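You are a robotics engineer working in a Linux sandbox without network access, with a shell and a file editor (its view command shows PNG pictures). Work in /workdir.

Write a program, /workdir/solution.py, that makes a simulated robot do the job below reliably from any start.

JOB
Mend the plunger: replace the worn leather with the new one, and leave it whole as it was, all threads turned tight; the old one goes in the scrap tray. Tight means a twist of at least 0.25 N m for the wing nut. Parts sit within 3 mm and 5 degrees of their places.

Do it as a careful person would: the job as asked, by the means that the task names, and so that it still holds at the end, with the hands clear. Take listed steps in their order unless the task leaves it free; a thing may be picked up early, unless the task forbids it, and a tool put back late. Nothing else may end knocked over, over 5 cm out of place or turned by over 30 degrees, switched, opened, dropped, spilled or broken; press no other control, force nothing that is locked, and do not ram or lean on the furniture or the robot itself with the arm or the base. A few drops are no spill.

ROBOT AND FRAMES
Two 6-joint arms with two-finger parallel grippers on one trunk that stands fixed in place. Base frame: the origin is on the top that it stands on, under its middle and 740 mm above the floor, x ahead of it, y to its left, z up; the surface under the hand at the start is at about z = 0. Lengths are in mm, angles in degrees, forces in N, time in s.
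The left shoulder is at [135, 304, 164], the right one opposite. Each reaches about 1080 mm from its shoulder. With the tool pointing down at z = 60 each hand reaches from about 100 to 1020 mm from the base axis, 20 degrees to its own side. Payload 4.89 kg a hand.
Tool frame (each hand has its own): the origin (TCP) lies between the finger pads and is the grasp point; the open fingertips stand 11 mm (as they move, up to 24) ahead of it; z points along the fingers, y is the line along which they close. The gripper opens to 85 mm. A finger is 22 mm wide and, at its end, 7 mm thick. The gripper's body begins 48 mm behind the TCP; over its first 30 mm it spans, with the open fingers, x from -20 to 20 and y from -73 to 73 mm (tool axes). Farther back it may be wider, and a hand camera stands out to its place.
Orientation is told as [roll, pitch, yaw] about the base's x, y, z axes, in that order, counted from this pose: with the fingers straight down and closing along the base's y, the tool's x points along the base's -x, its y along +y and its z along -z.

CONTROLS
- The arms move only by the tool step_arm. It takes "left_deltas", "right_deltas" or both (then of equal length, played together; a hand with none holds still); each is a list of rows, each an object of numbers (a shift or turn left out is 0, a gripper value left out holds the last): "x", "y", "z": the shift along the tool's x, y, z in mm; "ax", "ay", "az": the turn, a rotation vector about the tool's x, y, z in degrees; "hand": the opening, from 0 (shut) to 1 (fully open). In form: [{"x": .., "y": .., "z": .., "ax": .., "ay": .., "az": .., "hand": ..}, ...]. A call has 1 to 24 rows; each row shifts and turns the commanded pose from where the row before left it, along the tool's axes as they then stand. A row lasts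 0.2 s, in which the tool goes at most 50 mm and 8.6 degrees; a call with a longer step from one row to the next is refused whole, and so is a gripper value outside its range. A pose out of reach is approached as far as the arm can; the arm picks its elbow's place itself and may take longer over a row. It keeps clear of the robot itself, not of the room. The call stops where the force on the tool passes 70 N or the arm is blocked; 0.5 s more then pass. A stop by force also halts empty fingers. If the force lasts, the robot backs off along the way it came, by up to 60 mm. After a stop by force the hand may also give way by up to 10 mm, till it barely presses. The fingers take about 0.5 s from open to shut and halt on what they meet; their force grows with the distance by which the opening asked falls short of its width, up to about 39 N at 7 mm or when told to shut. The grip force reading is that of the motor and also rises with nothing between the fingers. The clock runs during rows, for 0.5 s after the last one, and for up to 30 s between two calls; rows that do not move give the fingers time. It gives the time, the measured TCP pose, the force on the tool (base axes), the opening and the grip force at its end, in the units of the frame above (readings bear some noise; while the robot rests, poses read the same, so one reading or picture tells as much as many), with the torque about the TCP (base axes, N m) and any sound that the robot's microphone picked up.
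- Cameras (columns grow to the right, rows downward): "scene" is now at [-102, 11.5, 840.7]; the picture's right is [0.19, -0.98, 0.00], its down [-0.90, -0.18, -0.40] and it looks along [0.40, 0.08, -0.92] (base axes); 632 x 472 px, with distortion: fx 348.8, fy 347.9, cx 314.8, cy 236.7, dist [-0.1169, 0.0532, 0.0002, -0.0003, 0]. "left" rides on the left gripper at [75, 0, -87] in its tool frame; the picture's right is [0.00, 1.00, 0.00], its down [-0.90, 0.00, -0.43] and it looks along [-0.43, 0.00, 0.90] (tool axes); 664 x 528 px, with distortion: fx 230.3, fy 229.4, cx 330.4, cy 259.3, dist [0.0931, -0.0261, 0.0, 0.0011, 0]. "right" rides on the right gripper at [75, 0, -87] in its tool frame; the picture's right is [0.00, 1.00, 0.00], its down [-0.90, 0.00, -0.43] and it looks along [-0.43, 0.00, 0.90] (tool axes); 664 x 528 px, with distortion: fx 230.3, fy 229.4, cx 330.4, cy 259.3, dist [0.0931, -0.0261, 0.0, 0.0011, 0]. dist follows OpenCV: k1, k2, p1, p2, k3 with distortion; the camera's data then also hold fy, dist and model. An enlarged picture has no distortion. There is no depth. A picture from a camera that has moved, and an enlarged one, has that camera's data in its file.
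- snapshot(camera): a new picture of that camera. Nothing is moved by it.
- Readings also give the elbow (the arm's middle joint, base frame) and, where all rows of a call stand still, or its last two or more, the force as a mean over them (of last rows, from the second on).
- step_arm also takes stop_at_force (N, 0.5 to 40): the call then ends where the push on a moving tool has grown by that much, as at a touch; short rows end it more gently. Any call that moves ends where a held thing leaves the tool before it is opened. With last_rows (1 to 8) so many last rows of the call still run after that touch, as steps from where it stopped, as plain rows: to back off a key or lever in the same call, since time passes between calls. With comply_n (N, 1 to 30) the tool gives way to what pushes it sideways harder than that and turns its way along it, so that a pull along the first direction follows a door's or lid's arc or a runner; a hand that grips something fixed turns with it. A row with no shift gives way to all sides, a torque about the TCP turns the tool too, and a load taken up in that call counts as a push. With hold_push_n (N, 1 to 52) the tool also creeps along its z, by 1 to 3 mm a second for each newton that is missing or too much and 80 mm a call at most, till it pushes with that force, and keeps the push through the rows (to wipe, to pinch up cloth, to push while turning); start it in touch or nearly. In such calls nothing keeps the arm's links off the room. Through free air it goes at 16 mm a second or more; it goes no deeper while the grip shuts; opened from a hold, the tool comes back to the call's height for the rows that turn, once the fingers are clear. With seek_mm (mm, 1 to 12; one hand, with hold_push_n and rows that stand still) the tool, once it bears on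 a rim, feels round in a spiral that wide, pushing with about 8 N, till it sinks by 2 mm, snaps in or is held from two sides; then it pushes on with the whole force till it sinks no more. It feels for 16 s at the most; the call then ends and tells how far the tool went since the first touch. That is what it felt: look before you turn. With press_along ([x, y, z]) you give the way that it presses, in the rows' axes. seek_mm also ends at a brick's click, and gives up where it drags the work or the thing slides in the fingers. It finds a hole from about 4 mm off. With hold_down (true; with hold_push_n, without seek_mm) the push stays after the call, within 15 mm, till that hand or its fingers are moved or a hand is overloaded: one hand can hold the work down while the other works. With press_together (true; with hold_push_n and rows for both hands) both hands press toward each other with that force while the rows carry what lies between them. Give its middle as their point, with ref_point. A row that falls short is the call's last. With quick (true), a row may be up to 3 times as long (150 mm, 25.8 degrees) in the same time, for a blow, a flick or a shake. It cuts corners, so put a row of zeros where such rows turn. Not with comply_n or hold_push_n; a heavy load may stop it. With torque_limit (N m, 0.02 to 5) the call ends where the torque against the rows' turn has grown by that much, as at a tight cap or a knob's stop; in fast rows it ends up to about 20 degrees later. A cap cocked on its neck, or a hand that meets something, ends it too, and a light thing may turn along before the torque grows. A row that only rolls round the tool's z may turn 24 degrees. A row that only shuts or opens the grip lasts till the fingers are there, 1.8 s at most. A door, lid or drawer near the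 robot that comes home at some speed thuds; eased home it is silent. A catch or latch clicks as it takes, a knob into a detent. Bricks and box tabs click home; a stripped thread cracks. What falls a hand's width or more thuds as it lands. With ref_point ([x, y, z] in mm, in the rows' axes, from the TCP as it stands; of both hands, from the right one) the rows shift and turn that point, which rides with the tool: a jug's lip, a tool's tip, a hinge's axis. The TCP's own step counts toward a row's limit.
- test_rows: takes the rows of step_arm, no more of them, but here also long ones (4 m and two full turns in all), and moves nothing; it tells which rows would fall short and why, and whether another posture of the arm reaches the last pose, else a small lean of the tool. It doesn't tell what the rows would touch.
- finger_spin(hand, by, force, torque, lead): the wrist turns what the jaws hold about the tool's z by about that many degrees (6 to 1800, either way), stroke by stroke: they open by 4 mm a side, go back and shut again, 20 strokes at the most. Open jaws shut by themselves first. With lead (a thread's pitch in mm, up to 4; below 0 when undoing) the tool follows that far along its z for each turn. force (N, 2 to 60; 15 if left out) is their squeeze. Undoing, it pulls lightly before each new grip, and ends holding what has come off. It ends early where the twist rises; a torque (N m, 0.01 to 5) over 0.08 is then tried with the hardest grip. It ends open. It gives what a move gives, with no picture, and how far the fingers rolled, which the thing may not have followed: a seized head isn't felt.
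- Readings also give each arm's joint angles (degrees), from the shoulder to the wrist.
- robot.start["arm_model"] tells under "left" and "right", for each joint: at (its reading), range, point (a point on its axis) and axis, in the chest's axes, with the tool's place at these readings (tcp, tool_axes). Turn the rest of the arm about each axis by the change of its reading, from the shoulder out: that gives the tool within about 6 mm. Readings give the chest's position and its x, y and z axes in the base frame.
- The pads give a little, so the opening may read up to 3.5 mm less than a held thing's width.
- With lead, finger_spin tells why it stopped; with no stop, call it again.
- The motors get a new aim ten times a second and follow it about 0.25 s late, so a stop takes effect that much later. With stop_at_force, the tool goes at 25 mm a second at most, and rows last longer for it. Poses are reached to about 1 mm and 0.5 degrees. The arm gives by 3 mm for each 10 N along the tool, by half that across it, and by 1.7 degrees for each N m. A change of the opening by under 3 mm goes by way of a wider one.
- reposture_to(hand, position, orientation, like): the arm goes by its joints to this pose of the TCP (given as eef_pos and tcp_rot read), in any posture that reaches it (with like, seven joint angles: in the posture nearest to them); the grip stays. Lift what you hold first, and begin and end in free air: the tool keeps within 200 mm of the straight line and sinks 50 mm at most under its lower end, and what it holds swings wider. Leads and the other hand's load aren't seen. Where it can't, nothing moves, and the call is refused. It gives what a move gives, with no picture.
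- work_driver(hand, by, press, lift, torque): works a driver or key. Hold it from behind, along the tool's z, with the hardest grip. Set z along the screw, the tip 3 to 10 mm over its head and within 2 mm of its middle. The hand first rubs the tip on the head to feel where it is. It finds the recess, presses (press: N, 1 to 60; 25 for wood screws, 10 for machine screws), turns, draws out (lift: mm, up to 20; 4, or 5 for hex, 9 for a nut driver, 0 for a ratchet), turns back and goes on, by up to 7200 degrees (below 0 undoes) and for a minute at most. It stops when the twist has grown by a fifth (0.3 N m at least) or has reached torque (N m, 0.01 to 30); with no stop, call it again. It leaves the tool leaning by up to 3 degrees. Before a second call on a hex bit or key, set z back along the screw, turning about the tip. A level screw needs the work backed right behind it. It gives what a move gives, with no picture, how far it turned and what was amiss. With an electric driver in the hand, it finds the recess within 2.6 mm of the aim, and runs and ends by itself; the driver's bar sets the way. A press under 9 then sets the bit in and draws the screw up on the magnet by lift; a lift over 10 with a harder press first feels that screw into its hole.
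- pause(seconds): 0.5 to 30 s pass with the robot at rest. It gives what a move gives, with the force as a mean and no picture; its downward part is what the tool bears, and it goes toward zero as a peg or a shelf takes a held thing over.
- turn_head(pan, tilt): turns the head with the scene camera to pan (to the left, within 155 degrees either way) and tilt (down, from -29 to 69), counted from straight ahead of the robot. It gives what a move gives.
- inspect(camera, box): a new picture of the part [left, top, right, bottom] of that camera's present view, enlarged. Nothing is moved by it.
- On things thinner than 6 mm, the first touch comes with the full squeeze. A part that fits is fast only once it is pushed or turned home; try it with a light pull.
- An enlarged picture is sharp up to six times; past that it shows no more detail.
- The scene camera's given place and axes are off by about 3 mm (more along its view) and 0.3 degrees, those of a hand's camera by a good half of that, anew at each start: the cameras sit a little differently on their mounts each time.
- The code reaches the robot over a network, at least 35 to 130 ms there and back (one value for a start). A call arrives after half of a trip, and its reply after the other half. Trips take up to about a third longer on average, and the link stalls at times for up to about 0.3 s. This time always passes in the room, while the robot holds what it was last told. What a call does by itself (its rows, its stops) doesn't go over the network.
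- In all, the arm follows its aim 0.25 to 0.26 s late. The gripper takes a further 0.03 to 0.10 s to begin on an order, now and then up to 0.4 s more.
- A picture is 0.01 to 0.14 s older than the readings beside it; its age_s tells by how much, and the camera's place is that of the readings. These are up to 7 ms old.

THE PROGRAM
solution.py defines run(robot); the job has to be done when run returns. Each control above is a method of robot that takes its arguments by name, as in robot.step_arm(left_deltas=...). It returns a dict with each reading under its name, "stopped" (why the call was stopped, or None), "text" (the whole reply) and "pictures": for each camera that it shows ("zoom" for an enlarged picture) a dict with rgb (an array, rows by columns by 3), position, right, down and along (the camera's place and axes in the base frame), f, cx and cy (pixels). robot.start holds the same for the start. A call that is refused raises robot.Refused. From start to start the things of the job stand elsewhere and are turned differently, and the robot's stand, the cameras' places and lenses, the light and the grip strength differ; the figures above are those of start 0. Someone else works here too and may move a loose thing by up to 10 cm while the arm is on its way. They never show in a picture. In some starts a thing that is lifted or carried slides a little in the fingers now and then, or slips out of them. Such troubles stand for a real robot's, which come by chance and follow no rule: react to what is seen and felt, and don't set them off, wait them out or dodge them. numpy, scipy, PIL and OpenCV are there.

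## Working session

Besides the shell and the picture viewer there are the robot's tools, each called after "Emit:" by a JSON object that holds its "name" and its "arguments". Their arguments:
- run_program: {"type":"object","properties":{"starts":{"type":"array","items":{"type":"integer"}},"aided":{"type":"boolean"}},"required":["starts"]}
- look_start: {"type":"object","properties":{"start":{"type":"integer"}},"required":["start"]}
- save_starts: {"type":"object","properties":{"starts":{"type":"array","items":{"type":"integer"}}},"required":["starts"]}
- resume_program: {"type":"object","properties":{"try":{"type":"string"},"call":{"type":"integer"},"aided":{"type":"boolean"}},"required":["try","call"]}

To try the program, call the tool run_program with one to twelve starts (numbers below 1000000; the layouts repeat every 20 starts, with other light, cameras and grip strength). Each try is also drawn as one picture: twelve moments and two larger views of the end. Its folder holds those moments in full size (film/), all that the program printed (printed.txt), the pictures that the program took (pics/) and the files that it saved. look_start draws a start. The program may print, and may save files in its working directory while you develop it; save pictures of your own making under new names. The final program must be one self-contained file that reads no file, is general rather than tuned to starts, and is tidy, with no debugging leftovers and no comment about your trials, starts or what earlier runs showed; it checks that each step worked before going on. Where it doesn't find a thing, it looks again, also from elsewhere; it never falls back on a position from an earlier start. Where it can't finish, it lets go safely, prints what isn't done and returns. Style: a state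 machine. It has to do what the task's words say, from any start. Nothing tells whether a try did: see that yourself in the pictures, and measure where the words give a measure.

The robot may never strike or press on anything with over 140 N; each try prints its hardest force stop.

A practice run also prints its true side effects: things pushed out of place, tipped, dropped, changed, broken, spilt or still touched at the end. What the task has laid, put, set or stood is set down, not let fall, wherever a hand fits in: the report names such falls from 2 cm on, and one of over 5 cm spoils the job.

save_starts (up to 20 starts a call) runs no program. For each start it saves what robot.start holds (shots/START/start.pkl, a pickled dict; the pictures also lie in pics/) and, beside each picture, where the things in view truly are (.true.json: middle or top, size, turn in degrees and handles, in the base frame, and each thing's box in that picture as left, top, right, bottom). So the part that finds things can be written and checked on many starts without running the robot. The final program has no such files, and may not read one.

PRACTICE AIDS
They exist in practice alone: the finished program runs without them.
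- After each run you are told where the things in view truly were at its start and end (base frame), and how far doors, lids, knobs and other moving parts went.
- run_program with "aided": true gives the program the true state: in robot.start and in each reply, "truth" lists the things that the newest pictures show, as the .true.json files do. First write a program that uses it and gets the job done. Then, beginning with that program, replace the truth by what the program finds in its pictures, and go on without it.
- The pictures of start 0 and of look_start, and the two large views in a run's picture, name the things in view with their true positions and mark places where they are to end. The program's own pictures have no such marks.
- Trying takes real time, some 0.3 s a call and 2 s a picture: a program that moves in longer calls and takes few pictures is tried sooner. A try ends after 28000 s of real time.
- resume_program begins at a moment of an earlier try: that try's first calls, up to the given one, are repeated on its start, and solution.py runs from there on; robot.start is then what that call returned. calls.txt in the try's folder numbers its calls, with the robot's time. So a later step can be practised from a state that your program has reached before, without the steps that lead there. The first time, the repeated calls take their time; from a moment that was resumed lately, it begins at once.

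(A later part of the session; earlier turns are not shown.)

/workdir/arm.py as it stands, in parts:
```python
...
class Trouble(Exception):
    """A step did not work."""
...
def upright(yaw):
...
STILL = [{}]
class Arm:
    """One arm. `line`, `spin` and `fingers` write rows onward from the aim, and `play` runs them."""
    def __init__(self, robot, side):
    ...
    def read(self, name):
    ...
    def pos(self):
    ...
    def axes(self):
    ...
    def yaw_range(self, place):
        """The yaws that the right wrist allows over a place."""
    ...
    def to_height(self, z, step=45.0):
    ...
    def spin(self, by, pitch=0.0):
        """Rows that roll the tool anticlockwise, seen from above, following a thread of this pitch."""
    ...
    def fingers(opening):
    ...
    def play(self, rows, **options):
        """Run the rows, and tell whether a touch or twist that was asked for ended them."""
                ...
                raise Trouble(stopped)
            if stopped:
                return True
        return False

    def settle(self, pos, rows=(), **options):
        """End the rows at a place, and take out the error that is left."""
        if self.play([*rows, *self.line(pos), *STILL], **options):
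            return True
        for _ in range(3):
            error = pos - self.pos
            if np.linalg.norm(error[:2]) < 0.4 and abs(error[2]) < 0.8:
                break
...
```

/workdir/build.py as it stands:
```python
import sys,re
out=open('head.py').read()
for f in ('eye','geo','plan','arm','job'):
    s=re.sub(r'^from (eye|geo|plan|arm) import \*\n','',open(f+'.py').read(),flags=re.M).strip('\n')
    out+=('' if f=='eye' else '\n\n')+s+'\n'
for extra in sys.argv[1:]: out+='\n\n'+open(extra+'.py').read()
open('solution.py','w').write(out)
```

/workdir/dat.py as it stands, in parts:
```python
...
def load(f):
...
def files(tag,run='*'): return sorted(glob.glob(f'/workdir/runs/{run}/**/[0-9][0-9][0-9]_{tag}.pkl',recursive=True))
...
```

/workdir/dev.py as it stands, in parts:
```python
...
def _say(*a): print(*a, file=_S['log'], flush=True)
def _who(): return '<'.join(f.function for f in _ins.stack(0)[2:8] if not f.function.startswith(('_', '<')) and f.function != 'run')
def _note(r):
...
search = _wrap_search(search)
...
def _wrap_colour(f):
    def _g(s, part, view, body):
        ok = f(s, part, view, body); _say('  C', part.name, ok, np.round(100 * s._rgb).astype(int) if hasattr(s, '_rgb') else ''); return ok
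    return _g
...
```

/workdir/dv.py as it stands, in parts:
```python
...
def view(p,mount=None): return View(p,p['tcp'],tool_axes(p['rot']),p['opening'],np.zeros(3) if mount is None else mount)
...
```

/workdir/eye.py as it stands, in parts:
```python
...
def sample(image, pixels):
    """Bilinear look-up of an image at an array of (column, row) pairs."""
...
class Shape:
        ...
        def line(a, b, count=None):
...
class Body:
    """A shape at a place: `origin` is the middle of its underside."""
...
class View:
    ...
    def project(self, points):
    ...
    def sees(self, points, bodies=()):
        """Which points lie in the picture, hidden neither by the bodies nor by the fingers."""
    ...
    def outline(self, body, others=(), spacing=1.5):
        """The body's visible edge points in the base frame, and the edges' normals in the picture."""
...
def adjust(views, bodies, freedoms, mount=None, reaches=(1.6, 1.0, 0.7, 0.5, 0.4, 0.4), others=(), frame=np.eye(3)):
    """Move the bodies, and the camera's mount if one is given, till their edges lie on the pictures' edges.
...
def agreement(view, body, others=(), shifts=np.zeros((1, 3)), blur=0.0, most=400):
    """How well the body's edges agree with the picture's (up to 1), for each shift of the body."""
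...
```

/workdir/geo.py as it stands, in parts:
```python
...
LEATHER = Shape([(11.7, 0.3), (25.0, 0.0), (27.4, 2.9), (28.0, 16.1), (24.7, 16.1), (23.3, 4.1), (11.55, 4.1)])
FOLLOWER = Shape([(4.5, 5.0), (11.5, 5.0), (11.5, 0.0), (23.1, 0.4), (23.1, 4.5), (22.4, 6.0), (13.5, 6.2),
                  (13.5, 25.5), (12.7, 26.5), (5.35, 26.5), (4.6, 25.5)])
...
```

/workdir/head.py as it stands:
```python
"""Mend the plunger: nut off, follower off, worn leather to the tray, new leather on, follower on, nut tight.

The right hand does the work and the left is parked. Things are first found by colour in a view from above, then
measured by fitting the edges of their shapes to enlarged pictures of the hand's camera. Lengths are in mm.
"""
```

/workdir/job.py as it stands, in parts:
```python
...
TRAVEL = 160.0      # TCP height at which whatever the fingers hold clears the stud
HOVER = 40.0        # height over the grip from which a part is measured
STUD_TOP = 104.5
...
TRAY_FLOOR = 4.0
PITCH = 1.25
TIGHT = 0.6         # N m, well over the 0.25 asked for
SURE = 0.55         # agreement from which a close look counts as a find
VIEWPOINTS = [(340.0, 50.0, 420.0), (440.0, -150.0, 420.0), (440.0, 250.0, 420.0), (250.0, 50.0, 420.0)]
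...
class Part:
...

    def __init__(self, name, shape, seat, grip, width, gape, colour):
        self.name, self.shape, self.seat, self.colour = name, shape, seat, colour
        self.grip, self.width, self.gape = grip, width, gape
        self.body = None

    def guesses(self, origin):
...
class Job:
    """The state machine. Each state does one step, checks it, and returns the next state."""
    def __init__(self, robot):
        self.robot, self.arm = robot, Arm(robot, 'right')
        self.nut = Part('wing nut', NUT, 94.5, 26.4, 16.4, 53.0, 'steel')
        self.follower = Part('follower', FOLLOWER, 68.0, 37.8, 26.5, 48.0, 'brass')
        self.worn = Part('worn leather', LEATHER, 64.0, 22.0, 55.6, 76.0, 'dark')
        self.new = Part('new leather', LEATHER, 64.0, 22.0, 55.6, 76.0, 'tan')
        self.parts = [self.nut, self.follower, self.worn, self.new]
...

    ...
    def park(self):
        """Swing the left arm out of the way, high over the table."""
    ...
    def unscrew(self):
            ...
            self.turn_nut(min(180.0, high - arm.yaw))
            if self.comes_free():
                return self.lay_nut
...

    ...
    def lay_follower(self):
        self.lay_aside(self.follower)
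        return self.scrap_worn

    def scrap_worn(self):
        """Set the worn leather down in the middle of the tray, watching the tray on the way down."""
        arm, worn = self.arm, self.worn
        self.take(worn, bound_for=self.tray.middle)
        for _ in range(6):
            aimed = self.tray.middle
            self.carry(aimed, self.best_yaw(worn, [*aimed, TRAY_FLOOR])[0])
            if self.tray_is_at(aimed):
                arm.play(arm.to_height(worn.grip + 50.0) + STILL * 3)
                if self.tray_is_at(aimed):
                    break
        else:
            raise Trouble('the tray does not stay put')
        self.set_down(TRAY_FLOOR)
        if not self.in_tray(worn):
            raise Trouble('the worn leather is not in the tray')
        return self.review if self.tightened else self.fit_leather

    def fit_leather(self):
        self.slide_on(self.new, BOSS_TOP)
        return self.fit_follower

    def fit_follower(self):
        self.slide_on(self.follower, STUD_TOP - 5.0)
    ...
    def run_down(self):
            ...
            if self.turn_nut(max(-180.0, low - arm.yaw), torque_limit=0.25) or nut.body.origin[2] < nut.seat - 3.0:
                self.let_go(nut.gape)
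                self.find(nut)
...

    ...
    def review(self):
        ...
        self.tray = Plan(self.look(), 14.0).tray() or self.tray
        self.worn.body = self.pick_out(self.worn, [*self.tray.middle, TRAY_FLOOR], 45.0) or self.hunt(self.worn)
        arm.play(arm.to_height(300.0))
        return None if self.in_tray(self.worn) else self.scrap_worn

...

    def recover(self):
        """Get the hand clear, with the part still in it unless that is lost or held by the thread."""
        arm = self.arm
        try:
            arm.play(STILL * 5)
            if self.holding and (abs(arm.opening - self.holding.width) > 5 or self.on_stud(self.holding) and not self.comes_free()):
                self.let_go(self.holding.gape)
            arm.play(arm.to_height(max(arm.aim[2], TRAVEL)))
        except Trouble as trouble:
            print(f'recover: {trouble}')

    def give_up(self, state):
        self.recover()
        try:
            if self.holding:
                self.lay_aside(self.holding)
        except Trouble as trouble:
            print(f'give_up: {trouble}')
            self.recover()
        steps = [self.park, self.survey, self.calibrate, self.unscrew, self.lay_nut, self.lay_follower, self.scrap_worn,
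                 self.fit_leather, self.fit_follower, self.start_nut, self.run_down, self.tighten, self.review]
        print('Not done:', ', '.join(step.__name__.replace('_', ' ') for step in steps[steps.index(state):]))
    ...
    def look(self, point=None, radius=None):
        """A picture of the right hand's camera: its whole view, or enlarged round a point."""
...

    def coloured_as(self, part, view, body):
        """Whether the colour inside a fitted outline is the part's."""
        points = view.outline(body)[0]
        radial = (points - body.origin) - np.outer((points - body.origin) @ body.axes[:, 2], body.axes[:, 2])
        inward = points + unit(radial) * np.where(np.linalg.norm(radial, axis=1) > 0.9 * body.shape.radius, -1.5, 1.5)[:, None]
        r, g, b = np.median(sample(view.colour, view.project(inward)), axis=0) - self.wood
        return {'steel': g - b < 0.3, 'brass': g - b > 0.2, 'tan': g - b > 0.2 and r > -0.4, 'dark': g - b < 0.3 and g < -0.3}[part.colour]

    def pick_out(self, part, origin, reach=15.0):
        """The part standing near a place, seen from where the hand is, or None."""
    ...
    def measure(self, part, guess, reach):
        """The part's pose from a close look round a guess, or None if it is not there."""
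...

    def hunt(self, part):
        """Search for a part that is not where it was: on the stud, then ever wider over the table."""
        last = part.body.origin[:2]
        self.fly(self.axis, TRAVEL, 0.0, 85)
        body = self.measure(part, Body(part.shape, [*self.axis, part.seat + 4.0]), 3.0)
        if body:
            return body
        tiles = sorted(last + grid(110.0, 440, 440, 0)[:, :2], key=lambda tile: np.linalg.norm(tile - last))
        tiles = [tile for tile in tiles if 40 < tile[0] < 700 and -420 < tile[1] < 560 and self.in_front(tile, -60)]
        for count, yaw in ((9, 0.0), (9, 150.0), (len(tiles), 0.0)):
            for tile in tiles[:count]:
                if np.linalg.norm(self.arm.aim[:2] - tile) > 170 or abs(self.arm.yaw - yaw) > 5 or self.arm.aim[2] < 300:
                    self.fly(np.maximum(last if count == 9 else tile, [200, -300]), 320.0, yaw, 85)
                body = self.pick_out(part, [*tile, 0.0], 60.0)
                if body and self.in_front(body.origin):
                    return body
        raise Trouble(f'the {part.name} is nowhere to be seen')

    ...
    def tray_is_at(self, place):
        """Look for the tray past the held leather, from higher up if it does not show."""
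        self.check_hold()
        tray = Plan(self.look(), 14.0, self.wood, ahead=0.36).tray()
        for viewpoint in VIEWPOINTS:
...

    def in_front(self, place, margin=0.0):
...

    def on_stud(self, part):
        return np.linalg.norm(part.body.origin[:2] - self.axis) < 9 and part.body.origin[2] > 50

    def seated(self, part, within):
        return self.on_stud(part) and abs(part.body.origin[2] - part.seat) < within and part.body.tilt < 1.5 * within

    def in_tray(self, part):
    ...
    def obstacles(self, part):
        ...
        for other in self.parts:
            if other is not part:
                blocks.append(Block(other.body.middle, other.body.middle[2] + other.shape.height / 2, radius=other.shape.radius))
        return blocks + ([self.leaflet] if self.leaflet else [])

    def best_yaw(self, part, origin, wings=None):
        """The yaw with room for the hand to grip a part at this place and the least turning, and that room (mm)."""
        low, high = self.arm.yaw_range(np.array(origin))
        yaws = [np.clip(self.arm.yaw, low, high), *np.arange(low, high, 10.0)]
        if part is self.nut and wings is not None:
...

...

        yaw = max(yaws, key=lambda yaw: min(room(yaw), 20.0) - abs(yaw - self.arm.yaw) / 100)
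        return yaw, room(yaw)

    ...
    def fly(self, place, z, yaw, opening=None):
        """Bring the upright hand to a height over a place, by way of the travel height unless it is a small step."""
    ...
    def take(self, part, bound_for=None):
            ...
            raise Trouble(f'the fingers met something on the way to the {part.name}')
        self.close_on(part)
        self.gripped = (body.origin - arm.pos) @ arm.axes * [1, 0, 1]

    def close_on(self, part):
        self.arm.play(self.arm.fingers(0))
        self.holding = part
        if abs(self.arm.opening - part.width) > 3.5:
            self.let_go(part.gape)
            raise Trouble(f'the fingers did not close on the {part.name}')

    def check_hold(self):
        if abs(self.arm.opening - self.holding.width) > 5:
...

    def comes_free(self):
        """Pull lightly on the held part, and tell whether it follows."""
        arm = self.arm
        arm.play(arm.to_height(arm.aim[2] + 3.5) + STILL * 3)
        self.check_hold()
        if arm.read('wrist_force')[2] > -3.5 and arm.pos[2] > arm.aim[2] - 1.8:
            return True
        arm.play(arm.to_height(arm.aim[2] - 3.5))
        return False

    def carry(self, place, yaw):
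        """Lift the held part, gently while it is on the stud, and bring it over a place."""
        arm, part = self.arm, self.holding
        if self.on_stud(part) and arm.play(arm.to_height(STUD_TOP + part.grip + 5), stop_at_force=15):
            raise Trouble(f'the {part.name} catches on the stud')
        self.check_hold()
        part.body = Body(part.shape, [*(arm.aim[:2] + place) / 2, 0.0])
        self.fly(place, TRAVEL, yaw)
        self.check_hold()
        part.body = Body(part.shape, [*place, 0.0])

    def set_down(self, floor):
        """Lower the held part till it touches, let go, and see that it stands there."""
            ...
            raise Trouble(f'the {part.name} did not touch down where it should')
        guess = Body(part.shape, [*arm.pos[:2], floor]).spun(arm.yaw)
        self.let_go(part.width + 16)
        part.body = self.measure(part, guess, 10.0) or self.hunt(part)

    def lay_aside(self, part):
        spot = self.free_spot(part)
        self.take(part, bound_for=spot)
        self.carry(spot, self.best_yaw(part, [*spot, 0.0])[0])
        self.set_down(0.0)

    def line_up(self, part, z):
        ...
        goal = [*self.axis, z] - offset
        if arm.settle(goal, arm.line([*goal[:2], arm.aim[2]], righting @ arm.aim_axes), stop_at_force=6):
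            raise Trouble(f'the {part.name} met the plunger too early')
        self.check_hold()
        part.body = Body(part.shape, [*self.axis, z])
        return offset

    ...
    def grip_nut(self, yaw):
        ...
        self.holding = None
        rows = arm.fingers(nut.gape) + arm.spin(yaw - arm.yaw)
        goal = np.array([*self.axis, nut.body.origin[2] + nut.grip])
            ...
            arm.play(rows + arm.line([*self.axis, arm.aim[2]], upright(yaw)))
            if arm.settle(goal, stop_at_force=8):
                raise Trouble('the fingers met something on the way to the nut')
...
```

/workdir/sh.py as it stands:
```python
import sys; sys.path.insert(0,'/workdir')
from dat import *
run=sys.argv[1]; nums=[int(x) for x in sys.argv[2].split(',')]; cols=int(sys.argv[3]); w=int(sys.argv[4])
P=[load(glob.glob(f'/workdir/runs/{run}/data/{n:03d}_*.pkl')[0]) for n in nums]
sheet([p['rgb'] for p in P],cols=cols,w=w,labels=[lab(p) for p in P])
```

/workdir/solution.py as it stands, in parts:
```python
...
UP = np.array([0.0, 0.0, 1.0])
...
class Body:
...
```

```bash
cd /workdir; cat runs/014_start1/log.txt
```

```text
go t10.2 e [-1.4  0.8 -1.5] r [-0.1 -0.1 -0. ]
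spin t10.2 e [-1.4  0.8 -1.5] r [-0.1 -0.1 -0. ]
down t11.0 e [-1.9 -0.1 -2.4] r [-0.1  0.1  0. ]
  still t12.2 e [-1.8 -0.1 -2.1] r [0. 0. 0.]
up t13.4 e [-0.4 -0.2 -0.7] r [ 0.1 -0.1  0. ]
  still t14.7 e [-0.4 -0.  -1.2] r [0. 0. 0.]
down t15.9 e [-1.9  1.  -0.6] r [-0.1  0.1  0. ]
  still t17.1 e [-2.   0.9 -0.3] r [0. 0. 0.]
up t18.3 e [0.3 1.  0.1] r [ 0.1 -0.1  0. ]
  still t19.5 e [ 0.4  1.1 -0.3] r [0. 0. 0.]
down t20.8 e [-0.4  0.4 -0.8] r [-0.1  0.   0. ]
  still t22.0 e [-0.5  0.3 -0.6] r [0. 0. 0.]
up t23.2 e [-0.8  0.4 -0.6] r [ 0.1 -0.1  0. ]
  still t24.4 e [-0.7  0.8 -1.2] r [0. 0. 0.]
x+ t25.6 e [-0.7 -1.5 -0.5] r [0.  0.2 0. ]
x- t26.8 e [-1.2 -1.4 -1. ] r [ 0.  -0.2  0. ]
y+ t28.2 e [-3.2  1.1 -1.2] r [-0.1  0.   0. ]
y- t29.4 e [-0.6 -0.8 -0.4] r [0.3 0.  0. ]
x+ t30.6 e [ 0.5 -1.1 -1.2] r [0.  0.2 0. ]
x- t31.9 e [ 0.  -0.7 -0.6] r [ 0.  -0.2  0. ]
y+ t33.2 e [-2.6 -0.5 -0.8] r [-0.1  0.   0. ]
y- t34.4 e [-1.8 -0.5 -0.4] r [0.3 0.  0. ]
slow down t36.6 e [-0.7 -0.5  1.8] r [0. 0. 0.]
slow up t38.9 e [-0.3 -1.   2.7] r [0. 0. 0.]
slow down t41.1 e [-0.3 -0.   1. ] r [0. 0. 0.]
slow up t43.3 e [-1.7 -1.5  1.4] r [0. 0. 0.]
shut t44.7 e [-1.5 -1.3  1.3] r [0. 0. 0.]
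open t46.0 e [-1.5 -1.3  1.3] r [0. 0. 0.]
shut t47.2 e [-1.5 -1.3  1.3] r [0. 0. 0.]
open t48.4 e [-1.5 -1.3  1.2] r [0. 0. 0.]
small (1, 0, 0) moved [1.7 0.7 0.2] t49.2 e [-0.8 -0.6  1.4] r [0. 0. 0.]
small (1, 0, 0) moved [ 1.5  0.4 -1.3] t50.0 e [-0.3 -0.2  0.1] r [0. 0. 0.]
small (1, 0, 0) moved [0.8 0.5 0.1] t50.9 e [-0.5  0.3  0.2] r [0. 0. 0.]
small (-1, 0, 0) moved [-0.8 -0.5 -0.6] t51.7 e [-0.3 -0.2 -0.4] r [0. 0. 0.]
small (-1, 0, 0) moved [-1.2  0.1  0. ] t52.5 e [-0.5 -0.1 -0.4] r [0. 0. 0.]
small (-1, 0, 0) moved [-0.9  0.7  0. ] t53.3 e [-0.4  0.6 -0.4] r [0. 0. 0.]
small (-1, 0, 0) moved [-0.7 -0.9 -0.3] t54.1 e [-0.1 -0.3 -0.7] r [0. 0. 0.]
small (0, 1, 0) moved [-0.9  1.2  0.1] t55.0 e [-1.  -0.1 -0.6] r [0. 0. 0.]
small (0, 1, 0) moved [ 0.3  1.1 -0.2] t55.8 e [-0.7  0.  -0.8] r [0. 0. 0.]
small (0, 1, 0) moved [-0.1  1.5 -0.3] t56.6 e [-0.8  0.5 -1.1] r [0. 0. 0.]
small (0, -1, 0) moved [ 0.2 -1.7  0.3] t57.4 e [-0.6 -0.2 -0.8] r [0. 0. 0.]
small (0, -1, 0) moved [ 0.6 -0.5 -0.1] t58.2 e [ 0.   0.3 -0.9] r [0. 0. 0.]
small (0, -1, 0) moved [-0.8 -0.9  0.1] t59.1 e [-0.8  0.4 -0.8] r [0. 0. 0.]
spin t60.5 e [-0.8  0.4 -0.9] r [0.1 0.1 0.1]
down t61.7 e [-0.7 -1.2 -0.7] r [ 0.   0.1 -0.1]
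  still t62.9 e [-0.7 -1.2 -1.1] r [ 0.   0.1 -0.2]
up t64.1 e [-0.7 -1.2 -1.2] r [ 0.1 -0.  -0.2]
  still t65.3 e [-0.5 -1.  -1.6] r [ 0.   0.1 -0.2]
down t66.6 e [-1.4 -0.2 -1. ] r [ 0.   0.2 -0.2]
  still t67.8 e [-1.4 -0.3 -0.7] r [ 0.   0.1 -0.2]
up t69.0 e [-0.2 -0.   1.3] r [ 0.1 -0.  -0.2]
  still t70.2 e [-0.2  0.2  0.9] r [ 0.   0.1 -0.2]
down t71.5 e [ 0.3 -0.3  0.5] r [ 0.   0.2 -0.2]
  still t72.7 e [ 0.1 -0.4  0.7] r [ 0.   0.1 -0.2]
up t73.9 e [-1.3 -0.2  2.1] r [ 0.1 -0.  -0.2]
  still t75.1 e [-1.1  0.   1.6] r [ 0.   0.1 -0.2]
x+ t76.3 e [-0.5 -0.6 -0.3] r [ 0.   0.3 -0.1]
x- t77.6 e [-1.7 -0.1  0.2] r [ 0.1 -0.1 -0.2]
y+ t78.8 e [ 0.1  2.1 -2.2] r [-0.2  0.1 -0.2]
y- t80.0 e [ 0.9  0.7 -1.6] r [ 0.3  0.1 -0.2]
x+ t81.2 e [ 0.1 -0.4  0.7] r [ 0.   0.3 -0.2]
x- t82.4 e [-0.4 -2.6  0.7] r [-0.  -0.1 -0.2]
y+ t83.7 e [1.7 0.2 0.2] r [-0.2  0.1 -0.2]
y- t84.9 e [ 1.6 -0.2 -0.7] r [ 0.3  0.1 -0.2]
slow down t87.1 e [ 1.6  0.6 -0.1] r [ 0.   0.1 -0.2]
slow up t89.3 e [1.9 0.8 0.5] r [ 0.1  0.1 -0.2]
slow down t91.5 e [ 2.4  0.6 -0.9] r [ 0.   0.1 -0.2]
slow up t93.8 e [ 1.9 -0.  -0.5] r [ 0.1  0.1 -0.2]
shut t95.0 e [ 1.9 -0.  -0.7] r [ 0.   0.1 -0.2]
open t96.2 e [ 1.9 -0.  -0.7] r [ 0.   0.1 -0.2]
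shut t97.4 e [ 1.9 -0.  -0.8] r [ 0.   0.1 -0.2]
open t98.6 e [ 1.9 -0.  -0.8] r [ 0.   0.1 -0.2]
small (1, 0, 0) moved [ 0.8 -0.7 -0.1] t99.5 e [ 1.7 -0.7 -0.9] r [ 0.1  0.1 -0.2]
small (1, 0, 0) moved [0.9 0.7 0. ] t100.3 e [ 1.6  0.  -0.9] r [ 0.   0.1 -0.2]
small (1, 0, 0) moved [ 0.  -0.1  0.1] t101.1 e [ 0.6 -0.1 -0.8] r [ 0.   0.1 -0.2]
small (-1, 0, 0) moved [-1.1 -0.7  0.1] t101.9 e [ 0.5 -0.8 -0.7] r [ 0.1  0.1 -0.2]
small (-1, 0, 0) moved [-0.6  0.8 -0.4] t102.8 e [ 0.9  0.  -1.1] r [ 0.   0.1 -0.2]
small (-1, 0, 0) moved [-1.6 -0.   0.1] t103.6 e [ 0.3 -0.  -1. ] r [ 0.1  0.1 -0.2]
small (-1, 0, 0) moved [-1.2 -0.2 -0.1] t104.4 e [ 0.1 -0.2 -1.1] r [ 0.1  0.1 -0.2]
small (0, 1, 0) moved [0.6 0.9 0. ] t105.2 e [ 0.7 -0.3 -1.1] r [ 0.   0.1 -0.2]
small (0, 1, 0) moved [-0.8  0.9  0. ] t106.0 e [-0.1 -0.4 -1.1] r [ 0.   0.1 -0.2]
small (0, 1, 0) moved [0.3 1.1 0. ] t106.8 e [ 0.2 -0.3 -1.1] r [ 0.   0.1 -0.2]
small (0, -1, 0) moved [-0.1 -1.4 -0.2] t107.7 e [ 0.1 -0.7 -1.3] r [ 0.1  0.1 -0.2]
small (0, -1, 0) moved [ 0.   0.1 -0.1] t108.5 e [ 0.1  0.4 -1.4] r [ 0.   0.1 -0.2]
small (0, -1, 0) moved [ 0.1 -1.4  1.2] t109.3 e [ 0.2 -0.  -0.2] r [ 0.1  0.1 -0.2]
```

```bash
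cd /workdir; cat > x1.py <<'E'
def run(robot):
    import pickle
    np.set_printoptions(precision=2, suppress=True, linewidth=200)
    j=Job(robot); j.park(); a=j.arm; out=[]
    a.play(a.line([300,0,220],upright(0)))
    for d,n,o in [(0.05,1,{}),(0.3,1,{}),(1,1,{}),(4,1,{}),(12,1,{}),(12,4,{}),(12,12,{}),(40,1,{}),(12,1,dict(stop_at_force=8)),(12,12,dict(stop_at_force=8))]:
        E=[a.pos-a.aim]
        for k in range(16):
            a.play(a.to_height(a.aim[2]+d*(-1)**k,step=d/n+1e-3)+STILL,**o); E.append(a.pos-a.aim)
        E=np.array(E); D=np.diff(E,axis=0); out.append(E)
        print(d,n,len(o),'rms change',np.sqrt((D**2).mean(0)),'rms e',np.sqrt((E**2).mean(0)),'lag1',np.round((D[1:]*D[:-1]).sum()/(D**2).sum(),2))
    pickle.dump(out,open('e.pkl','wb'))
E
python build.py x1
```

```text
(no output)
```

Emit:
{"name": "run_program", "arguments": {"starts": [1,2], "aided": true}}

```text
start 1: the program ran to its end; ended at 258 s after 163 calls; force stops 0; side effects: none; picture: runs/015_start1/film.png
truly, at the start (base frame, mm): new leather middle [264.0, 137.0, 8.0], turned 153.0 degrees; scrap tray top [178.0, -136.0, 4.0], turned -111.0 degrees; pump barrel middle [612.0, 430.0, 140.0], turned -55.0 degrees; leaflet middle [574.0, -56.0, 133.0], turned -102.0 degrees
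truly, at the end (base frame, mm): new leather middle [264.0, 137.0, 8.0], turned 153.0 degrees; follower middle [250.0, 0.0, 81.0], turned -90.0 degrees; wing nut middle [250.0, 0.0, 105.0], turned -90.0 degrees; worn leather middle [250.0, 0.0, 72.0], turned -90.0 degrees; scrap tray top [178.0, -136.0, 4.0], turned -111.0 degrees; scrap tray middle [178.0, -136.0, 11.0], turned -111.0 degrees; leaflet middle [574.0, -56.0, 133.0], turned -102.0 degrees; woven grip middle [93.0, -263.0, 28.0], turned -54.0 degrees
0.05 1 0 rms change [0.26 0.24 0.39] rms e [0.79 0.38 0.9 ] lag1 0.02
0.3 1 0 rms change [0.31 0.26 0.43] rms e [0.41 0.37 0.38] lag1 -0.19
1 1 0 rms change [0.11 0.07 0.75] rms e [0.82 0.35 0.78] lag1 -0.75
4 1 0 rms change [0.63 0.52 0.44] rms e [0.52 0.36 0.52] lag1 -0.5
12 1 0 rms change [0.49 0.5  0.52] rms e [0.59 0.37 0.92] lag1 -0.51
12 4 0 rms change [0.46 0.58 0.56] rms e [0.42 0.38 0.53] lag1 -0.39
12 12 0 rms change [0.45 0.66 0.62] rms e [0.4  0.41 0.53] lag1 -0.45
40 1 0 rms change [1.12 0.94 0.83] rms e [1.22 0.86 0.82] lag1 -0.16
12 1 1 rms change [0.67 0.52 0.48] rms e [1.23 0.41 0.46] lag1 -0.35
12 12 1 rms change [0.57 0.65 0.49] rms e [0.44 0.39 0.43] lag1 -0.44

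start 2: the program ran to its end; ended at 251 s after 163 calls; force stops 0; side effects: none; picture: runs/015_start2/film.png
truly, at the start (base frame, mm): leaflet middle [473.0, 85.0, 133.0], turned -80.0 degrees; pump barrel middle [562.0, 430.0, 140.0], turned -55.0 degrees
truly, at the end (base frame, mm): new leather middle [122.0, 126.0, 8.0], turned 6.0 degrees; follower middle [200.0, 0.0, 81.0], turned -90.0 degrees; wing nut middle [200.0, 0.0, 105.0], turned -90.0 degrees; worn leather middle [200.0, 0.0, 72.0], turned -90.0 degrees; scrap tray top [278.0, -271.0, 4.0], turned -69.0 degrees; leaflet middle [473.0, 85.0, 133.0], turned -80.0 degrees; scrap tray middle [278.0, -271.0, 11.0], turned -69.0 degrees
0.05 1 0 rms change [0.43 0.35 0.28] rms e [0.57 0.5  0.7 ] lag1 -0.04
0.3 1 0 rms change [0.14 0.11 0.35] rms e [0.51 0.34 0.22] lag1 -0.48
1 1 0 rms change [0.13 0.11 0.81] rms e [0.28 0.12 0.6 ] lag1 -0.75
4 1 0 rms change [0.41 0.4  0.38] rms e [0.41 0.38 0.53] lag1 -0.32
12 1 0 rms change [0.49 0.43 0.41] rms e [0.38 0.6  0.39] lag1 -0.34
12 4 0 rms change [0.29 0.33 0.31] rms e [0.33 0.39 0.48] lag1 -0.33
12 12 0 rms change [0.23 0.31 0.37] rms e [0.32 0.31 0.49] lag1 -0.53
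40 1 0 rms change [0.64 0.6  0.63] rms e [0.89 0.77 0.6 ] lag1 -0.28
12 1 1 rms change [0.28 0.26 0.4 ] rms e [0.25 0.41 0.63] lag1 -0.35
12 12 1 rms change [0.18 0.34 0.5 ] rms e [0.35 0.39 0.5 ] lag1 -0.49
```

```bash
cd /workdir
ls runs/011_start1/data | sed 's/^[0-9]*_//' | sort | uniq -c | tr '\n' ' '; cat > t12.py <<'E'
from dv import *
from geo import *
from plan import *
import collections
S={'new leather':LEATHER,'worn leather':LEATHER,'follower':FOLLOWER}
out=collections.defaultdict(list)
for run in sorted(os.listdir('runs')):
    if run[:3] not in('010','011','012','013'): continue
    fs=files('*',run)
    for f in fs[::(4 if run[:3]=='013' else 1)]:
        p=load(f)
        if 'tcp' not in p or p.get('camera','right')!='right' or p['f']<400: continue
        v=None
        for n,s in S.items():
            t=p['T'].get(n)
            if not t or t['tilt']>5: continue
            v=v or view(p)
            b=Body(s,np.array(t['centre'])-[0,0,s.height/2])
            if len(v.outline(b)[0])<150: continue
            adjust([v],[b],[[2,2,0,0,0,0]])
            if agreement(v,b)[0]<0.5: continue
            a=np.linspace(0,6.28,60); r,z=((26.3,16.1) if s is LEATHER else (19,6.1))
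            pts=b.origin+np.c_[r*np.cos(a),r*np.sin(a),0*a+z]; pts=pts[v.sees(pts,[b])]
            if len(pts)<10: continue
            c=np.median(sample(v.colour,v.project(pts)),axis=0)
            out[n].append(np.r_[c[0]-c[1],c[1]-c[2],c[0],c[0]-c[2]])
for n,x in out.items():
    x=np.array(x); print(n,len(x)); print(np.round(np.percentile(x,[0,2,10,50,90,98,100],axis=0).T,2))
E
time python t12.py
```

```text
      1 above_new leather.pkl       4 cal.pkl       1 grip_follower.pkl       1 grip_new leather.pkl       1 grip_wing nut.pkl       1 grip_worn leather.pkl       1 held_new leather.pkl       1 held_wing nut.pkl       1 held_worn leather.pkl       1 lost_follower.pkl       1 near_new leather.pkl       1 near_nut_on.pkl       1 plunger_high.pkl       1 put_wing nut.pkl       1 put_worn leather.pkl       4 retry_new leather.pkl       1 stack_bare.pkl       1 stack_follower.pkl       1 stack_worn.pkl       1 survey.pkl       1 tray.pkl follower 189
[[0.   0.   0.12 0.25 0.32 0.33 0.36]
 [0.   0.15 0.47 1.41 1.64 1.74 1.78]
 [3.76 4.23 4.39 4.73 5.49 5.58 5.58]
 [0.   0.21 0.6  1.66 1.94 2.02 2.1 ]]
worn leather 100
[[0.12 0.15 0.17 0.24 0.3  0.34 0.4 ]
 [0.03 0.05 0.11 0.25 0.45 0.63 0.65]
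 [3.42 3.65 3.79 4.1  4.29 4.44 4.74]
 [0.21 0.26 0.31 0.5  0.74 0.89 0.94]]
new leather 91
[[0.   0.03 0.33 0.38 0.44 0.48 0.49]
 [0.31 0.53 0.6  0.74 1.13 1.28 1.29]
 [4.57 4.79 4.97 5.26 5.5  5.58 5.58]
 [0.51 0.62 0.91 1.12 1.57 1.72 1.74]]
real	2m1.309s
user	1m47.083s
sys	0m4.290s
```

```bash
cd /workdir; sed -i 's/np.r_\[c\[0\]-c\[1\],c\[1\]-c\[2\],c\[0\],c\[0\]-c\[2\]\]/np.r_[2*c[0]-c[2],1.5*c[0]-.5*c[2],c[0]]/' t12.py; python t12.py
```

```text
follower 189
[[5.2  5.65 5.88 6.25 6.59 6.81 7.12]
 [4.48 5.12 5.24 5.54 5.82 5.94 6.22]
 [3.76 4.23 4.39 4.73 5.49 5.58 5.58]]
worn leather 100
[[4.08 4.12 4.22 4.61 4.88 5.01 5.14]
 [3.79 3.94 4.   4.37 4.58 4.77 4.87]
 [3.42 3.65 3.79 4.1  4.29 4.44 4.74]]
new leather 91
[[5.77 6.12 6.23 6.43 6.6  6.71 6.73]
 [5.42 5.51 5.65 5.84 5.99 6.07 6.11]
 [4.57 4.79 4.97 5.26 5.5  5.58 5.58]]
```

```bash
cd /workdir; python - <<'E'
import re
s=open('arm.py').read()
s=s.replace('''            if stopped:
                return True
        return False

    def settle''','''            if stopped:
                return True
        self.trim(sum(abs(row.get(key, 0.0)) for row in rows for key in 'xyz'))
        return False

    def trim(self, travel):
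        """Keep the aim from drifting off the arm. A long move lands less exactly, so it counts for less."""
        if travel > 0 and np.linalg.norm(self.read('wrist_force')) < 2.5:
            self.aim = self.aim + (self.pos - self.aim) * (0.45 if travel < 15 else 0.15)

    def settle''')
s=s[:s.index('    def settle')]+'''    def settle(self, pos, within, rows=(), **options):
        """End the rows at a place, and take out the error that is left."""
        if self.play([*rows, *self.line(pos), *STILL], **options):
            return True
        for _ in range(6):
            if np.linalg.norm((pos - self.pos) * [1, 1, 0.6]) < within:
                break
            if self.play(self.line(pos), **options):
                return True
        return False
'''
open('arm.py','w').write(s)

s=open('job.py').read()
def sub(name,new):
    global s
    m=re.search(r'^    def %s\(.*?(?=^    def |^    # |^\ndef |\Z)'%name,s,flags=re.S|re.M); assert m,name
    s=s[:m.start()]+(new.strip('\n')+'\n\n' if new else '')+s[m.end():]
def rep(a,b):
    global s
    assert a in s,a
    s=s.replace(a,b)
rep('''    def __init__(self, name, shape, seat, grip, width, gape, colour):
        self.name, self.shape, self.seat, self.colour = name, shape, seat, colour
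        self.grip, self.width, self.gape = grip, width, gape
        self.body = None
''','''    def __init__(self, name, shape, seat, grip, width):
        self.name, self.shape, self.seat = name, shape, seat
        self.grip, self.width, self.gape = grip, width, width + 18.0
        self.body, self.lost = None, False
''')
rep(", 16.4, 53.0, 'steel')",", 16.4)"); rep(", 26.5, 48.0, 'brass')",", 26.5)"); rep(", 55.6, 76.0, 'dark')",", 55.6)"); rep(", 55.6, 76.0, 'tan')",", 55.6)")
rep("PITCH = 1.25\n","PITCH = 1.25\nWING_GAPE = 53.0    # opening at which the fingers swing round the nut's wings\n")
sub('scrap_worn','''
    def scrap_worn(self):
        """Set the worn leather down in the middle of the tray, watching the tray on the way down."""
        arm, worn = self.arm, self.worn
        if self.holding is not worn:
            self.find(worn, self.best_yaw(worn, [*self.tray.middle, TRAY_FLOOR])[0])
            if self.in_tray(worn):
                return self.review if self.tightened else self.fit_leather
            self.grip(worn)
        for _ in range(6):
            aimed = self.tray.middle
            self.carry(aimed, self.best_yaw(worn, [*aimed, TRAY_FLOOR])[0])
            if self.tray_is_at(aimed):
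                arm.play(arm.to_height(worn.grip + 50.0) + STILL * 3)
                if self.tray_is_at(aimed):
                    break
        else:
            raise Trouble('the tray does not stay put')
        self.set_down(TRAY_FLOOR)
        if not self.in_tray(worn):
            raise Trouble('the worn leather is not in the tray')
        return self.review if self.tightened else self.fit_leather
''')
rep('''        self.worn.body = self.pick_out(self.worn, [*self.tray.middle, TRAY_FLOOR], 45.0) or self.hunt(self.worn)
''','''        self.confirm(self.worn, self.pick_out(self.worn, [*self.tray.middle, TRAY_FLOOR], 45.0))
''')
sub('recover','''
    def recover(self):
        """Get the hand clear, with the part still in it unless that is lost or held by the thread."""
        arm = self.arm
        for _ in range(3):
            part = self.holding
            try:
                arm.play(STILL * 5)
                if part:
                    self.check_hold()
                    if self.on_stud(part) and not self.comes_free():
                        self.let_go()
                arm.play(arm.to_height(max(arm.aim[2], TRAVEL)))
                return
            except Slipped:
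                if part:
                    self.let_go()
                    part.lost = True
            except Trouble as trouble:
                print(f'recover: {trouble}')
''')
sub('coloured_as','''
    def coloured_as(self, part, view, body):
        """Whether a fitted leather is the one wanted: the new one is bright tan, the worn one dark."""
        if part.shape is not LEATHER:
            return True
        rim = body.origin + np.array([[*(26.3 * heading(angle)), 16.1] for angle in range(0, 360, 6)]) @ body.axes.T
        red, _, blue = np.median(sample(view.colour, view.project(rim)), axis=0)
        return (2 * red - blue > 5.45) == (part is self.new)
''')
sub('find','''
    def find(self, part, yaw=None):
        """Bring the open hand over a part, wherever it is, and measure it. `yaw` is the yaw preferred."""
        if not part.lost and self.close_in(part, part.body, yaw):
            return
        if not any(self.close_in(part, guess, yaw) for guess in self.hunt(part)):
            raise Trouble(f'the {part.name} is nowhere to be seen')

    def close_in(self, part, guess, preferred):
        """Hover over a guess and measure there till two looks running agree. Tells whether the part is there."""
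        steady = False
        for _ in range(6):
            yaw, room = self.best_yaw(part, guess.origin, guess.yaw, preferred)
            self.fly(guess.origin, guess.origin[2] + part.grip + HOVER if room > 0 else TRAVEL, yaw, part.gape)
            body = self.measure(part, guess, 12.0)
            part.lost = body is None
            if part.lost:
                return False
            part.body = body
            if steady and np.linalg.norm(body.origin[:2] - guess.origin[:2]) < 1.5 or self.on_stud(part):
                return True
            steady, guess, preferred = np.linalg.norm(body.origin[:2] - guess.origin[:2]) < 15, body, None
        return False

    def confirm(self, part, body):
        """Take a part's place from a look at it, or search for the part if that look missed it."""
        part.body, part.lost = body or part.body, body is None
        if part.lost:
            self.find(part)
''')
sub('hunt','''
    def hunt(self, part):
        """Yield guesses at a part that is not where it was: on the stud, then ever wider over the table."""
        last = part.body.origin[:2]
        if np.linalg.norm(last - self.axis) < 100:
            yield Body(part.shape, [*self.axis, part.seat + 4.0])
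        tiles = sorted(last + grid(110.0, 440, 440, 0)[:, :2], key=lambda tile: np.linalg.norm(tile - last))
        tiles = [tile for tile in tiles if 20 < tile[0] < 700 and -480 < tile[1] < 560 and self.in_front(tile, -60)]
        for count, yaw in ((9, 0.0), (9, 150.0), (len(tiles), 0.0)):
            for tile in tiles[:count]:
                viewpoint = np.clip(last if count == 9 else tile, [220, -330], [420, 270])
                if np.linalg.norm(self.arm.aim[:2] - viewpoint) > 90 or abs(self.arm.yaw - yaw) > 20 or self.arm.aim[2] < 300:
                    self.fly(viewpoint, 320.0, yaw, 85)
                body = self.pick_out(part, [*tile, 0.0], 60.0)
                if body and self.in_front(body.origin):
                    yield body
''')
rep("Plan(self.look(), 14.0, self.wood, ahead=0.36).tray()","Plan(self.look(), 14.0, self.wood).tray()")
sub('on_stud','''
    def on_stud(self, part):
        place = self.arm.pos - part.grip * UP if part is self.holding else part.body.origin
        return np.linalg.norm(place[:2] - self.axis) < 9 and 50 < place[2] < STUD_TOP + 4
''')
rep('''    def best_yaw(self, part, origin, wings=None):
        """The yaw with room for the hand to grip a part at this place and the least turning, and that room (mm)."""
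        low, high = self.arm.yaw_range(np.array(origin))
        yaws = [np.clip(self.arm.yaw, low, high), *np.arange(low, high, 10.0)]''','''    def best_yaw(self, part, origin, wings=None, near=None):
        """The yaw with room for the hand to grip a part at this place and the least turning, and that room (mm)."""
        low, high = self.arm.yaw_range(np.array(origin))
        near = self.arm.yaw if near is None else near
        yaws = [np.clip(near, low, high), *np.arange(low, high, 10.0)]''')
rep("abs(yaw - self.arm.yaw) / 100","abs(yaw - near) / 100")
rep("            if other is not part:\n","            if other is not part and not other.lost:\n")
sub('take','''
    def take(self, part, yaw=None):
        """Grip a part, wherever it is."""
        if self.holding is not part:
            self.find(part, yaw)
            self.grip(part)

    def grip(self, part):
        """Grip the part that the hand hovers over."""
        arm, body = self.arm, part.body
        yaw, room = self.best_yaw(part, body.origin, body.yaw)
        if room < 1:
            raise Trouble(f'there is no room to grip the {part.name}')
        goal = body.origin + part.grip * UP
        if abs(yaw - arm.yaw) > 10:
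            self.fly(goal, arm.aim[2], yaw)
        if arm.settle(goal, 0.9, arm.line([*goal[:2], arm.aim[2]], upright(yaw)), stop_at_force=8):
            raise Trouble(f'the fingers met something on the way to the {part.name}')
        self.close_on(part)
        self.gripped = (body.origin - arm.pos) @ arm.axes * [1, 0, 1]
''')
sub('close_on','''
    def close_on(self, part):
        self.arm.play(self.arm.fingers(0))
        self.holding = part
        if abs(self.arm.opening - part.width) > 3.5:
            self.let_go()
            raise Trouble(f'the fingers did not close on the {part.name}')
''')
sub('let_go','''
    def let_go(self):
        """Open the fingers and rise. The part is taken to be under them."""
        arm, part = self.arm, self.holding
        self.holding, part.body = None, Body(part.shape, arm.pos - part.grip * UP).spun(arm.yaw)
        arm.play(arm.fingers(part.gape) + arm.to_height(arm.aim[2] + HOVER) + STILL)
''')
sub('comes_free','''
    def comes_free(self):
        """Pull lightly on the held part, and tell whether it follows."""
        arm = self.arm
        height, before = arm.aim[2], arm.pos[2]
        arm.play(arm.to_height(height + 3.5) + STILL * 3)
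        self.check_hold()
        if arm.read('wrist_force')[2] > -3.5 and arm.pos[2] > before + 1.5:
            return True
        arm.play(arm.to_height(height))
        return False
''')
sub('carry','''
    def carry(self, place, yaw):
        """Lift the held part, gently while it is on the stud, and bring it over a place."""
        arm, part = self.arm, self.holding
        if self.on_stud(part) and arm.play(arm.to_height(STUD_TOP + part.grip + 5), stop_at_force=15):
            raise Trouble(f'the {part.name} catches on the stud')
        self.check_hold()
        self.fly(place, TRAVEL, yaw)
        self.check_hold()
''')
rep('''        guess = Body(part.shape, [*arm.pos[:2], floor]).spun(arm.yaw)
        self.let_go(part.width + 16)
        part.body = self.measure(part, guess, 10.0) or self.hunt(part)
''','''        self.let_go()
        part.body.origin[2] = floor
        self.confirm(part, self.measure(part, part.body, 10.0))
''')
rep("        self.take(part, bound_for=spot)\n","        self.take(part, self.best_yaw(part, [*spot, 0.0])[0])\n")
rep("if arm.settle(goal, arm.line([*goal[:2], arm.aim[2]], righting @ arm.aim_axes), stop_at_force=6):","if arm.settle(goal, 0.5, arm.line([*goal[:2], arm.aim[2]], righting @ arm.aim_axes), stop_at_force=6):")
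rep('''        part.body = Body(part.shape, [*self.axis, z])
        return offset''','''        return offset''')
rep('''        self.let_go(part.width + 16)
        part.body = self.measure(part, Body(part.shape, [*self.axis, part.seat]), 3.0) or self.hunt(part)
''','''        self.let_go()
        self.confirm(part, self.measure(part, Body(part.shape, [*self.axis, part.seat]), 3.0))
''')
rep("self.let_go(nut.gape)","self.let_go()")
rep("rows = arm.fingers(nut.gape) + arm.spin(yaw - arm.yaw)","rows = arm.fingers(WING_GAPE) + arm.spin(yaw - arm.yaw)")
rep("if arm.settle(goal, stop_at_force=8):","if arm.settle(goal, 0.9, stop_at_force=8):")
open('job.py','w').write(s)
s=open('dev.py').read()
s=s.replace("""_say('  C', part.name, ok, np.round(100 * s._rgb).astype(int) if hasattr(s, '_rgb') else ''); return ok""","""ok or _say('  C wrong colour', part.name); return ok""")
s=s.replace("_ins.stack(0)[2:8]","_ins.stack(0)[2:12]").replace("f.function != 'run'","f.function not in ('run', 'play', 'main')")
open('dev.py','w').write(s)
E
python build.py dev; python -m pyflakes solution.py 2>/dev/null | head; grep -n "let_go\|\.hunt(" job.py
```

```text
215:                self.let_go()
235:                    self.let_go()
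238:            self.let_go()
267:                        self.let_go()
272:                    self.let_go()
351:        if not any(self.close_in(part, guess, yaw) for guess in self.hunt(part)):
517:            self.let_go()
524:    def let_go(self):
560:        self.let_go()
599:        self.let_go()
```

Emit:
{"name": "run_program", "arguments": {"starts": [0,1,2,3], "aided": true}}

```text
start 0: the program ran to its end; ended at 392 s after 225 calls; force stops 0; side effects: none; picture: runs/016_start0/film.png
truly, at the start (base frame, mm): new leather middle [317.0, 287.0, 8.0], turned -13.0 degrees; follower middle [300.0, 150.0, 81.0], turned -90.0 degrees; wing nut middle [300.0, 150.0, 105.0], turned -90.0 degrees; worn leather middle [300.0, 150.0, 72.0], turned -90.0 degrees; scrap tray top [265.0, -115.0, 4.0], turned -115.0 degrees; pump barrel middle [662.0, 580.0, 140.0], turned -55.0 degrees; leaflet middle [552.0, 155.0, 133.0], turned -87.0 degrees; scrap tray middle [265.0, -115.0, 11.0], turned -115.0 degrees
truly, at the end (base frame, mm): new leather middle [300.0, 150.0, 72.0], turned -15.0 degrees; follower middle [300.0, 150.0, 81.0], turned -88.0 degrees; wing nut middle [300.0, 150.0, 105.0], turned 115.0 degrees; worn leather middle [265.0, -118.0, 12.0], turned -90.0 degrees; scrap tray top [265.0, -115.0, 4.0], turned -115.0 degrees; scrap tray middle [265.0, -115.0, 11.0], turned -115.0 degrees; woven grip middle [110.0, -170.0, 28.0], turned -77.0 degrees; leaflet middle [552.0, 155.0, 133.0], turned -87.0 degrees
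The plunger is mended and the worn leather lies in the scrap tray.

start 1: the program ran to its end; ended at 412 s after 227 calls; force stops 0; side effects: none; picture: runs/016_start1/film.png
truly, at the start (base frame, mm): new leather middle [264.0, 137.0, 8.0], turned 153.0 degrees; scrap tray top [178.0, -136.0, 4.0], turned -111.0 degrees; pump barrel middle [612.0, 430.0, 140.0], turned -55.0 degrees; leaflet middle [574.0, -56.0, 133.0], turned -102.0 degrees
truly, at the end (base frame, mm): new leather middle [251.0, 0.0, 72.0], turned 151.0 degrees; follower middle [250.0, -1.0, 81.0], turned -94.0 degrees; wing nut middle [250.0, 0.0, 105.0], turned 117.0 degrees; worn leather middle [173.0, -137.0, 12.0], turned -90.0 degrees; scrap tray top [178.0, -136.0, 4.0], turned -111.0 degrees; scrap tray middle [178.0, -136.0, 11.0], turned -111.0 degrees; woven grip middle [93.0, -263.0, 28.0], turned -54.0 degrees
The plunger is mended and the worn leather lies in the scrap tray.

start 2: the program ran to its end; ended at 418 s after 237 calls; force stops 0; side effects: none; picture: runs/016_start2/film.png
truly, at the start (base frame, mm): leaflet middle [473.0, 85.0, 133.0], turned -80.0 degrees; pump barrel middle [562.0, 430.0, 140.0], turned -55.0 degrees
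truly, at the end (base frame, mm): new leather middle [199.0, 0.0, 72.0], turned 4.0 degrees; follower middle [199.0, 0.0, 81.0], turned -93.0 degrees; wing nut middle [200.0, 0.0, 105.0], turned 122.0 degrees; worn leather middle [278.0, -272.0, 12.0], turned -90.0 degrees; scrap tray top [278.0, -271.0, 4.0], turned -69.0 degrees; scrap tray middle [278.0, -271.0, 11.0], turned -69.0 degrees
The plunger is mended and the worn leather lies in the scrap tray.

start 3: the program ran to its end; ended at 390 s after 216 calls; force stops 0; side effects: none; picture: runs/016_start3/film.png
truly, at the start (base frame, mm): new leather middle [282.0, 34.0, 8.0], turned 23.0 degrees; scrap tray top [220.0, -160.0, 4.0], turned -95.0 degrees; pump barrel middle [562.0, 480.0, 140.0], turned -55.0 degrees; leaflet middle [546.0, 44.0, 133.0], turned -74.0 degrees
truly, at the end (base frame, mm): new leather middle [200.0, 50.0, 72.0], turned 21.0 degrees; follower middle [200.0, 51.0, 81.0], turned -94.0 degrees; wing nut middle [200.0, 50.0, 105.0], turned -66.0 degrees; worn leather middle [216.0, -170.0, 12.0], turned -95.0 degrees; scrap tray top [220.0, -160.0, 4.0], turned -95.0 degrees; scrap tray middle [220.0, -160.0, 11.0], turned -95.0 degrees; woven grip middle [10.0, -270.0, 28.0], turned -77.0 degrees; leaflet middle [546.0, 44.0, 133.0], turned -74.0 degrees
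The plunger is mended and the worn leather lies in the scrap tray.
```

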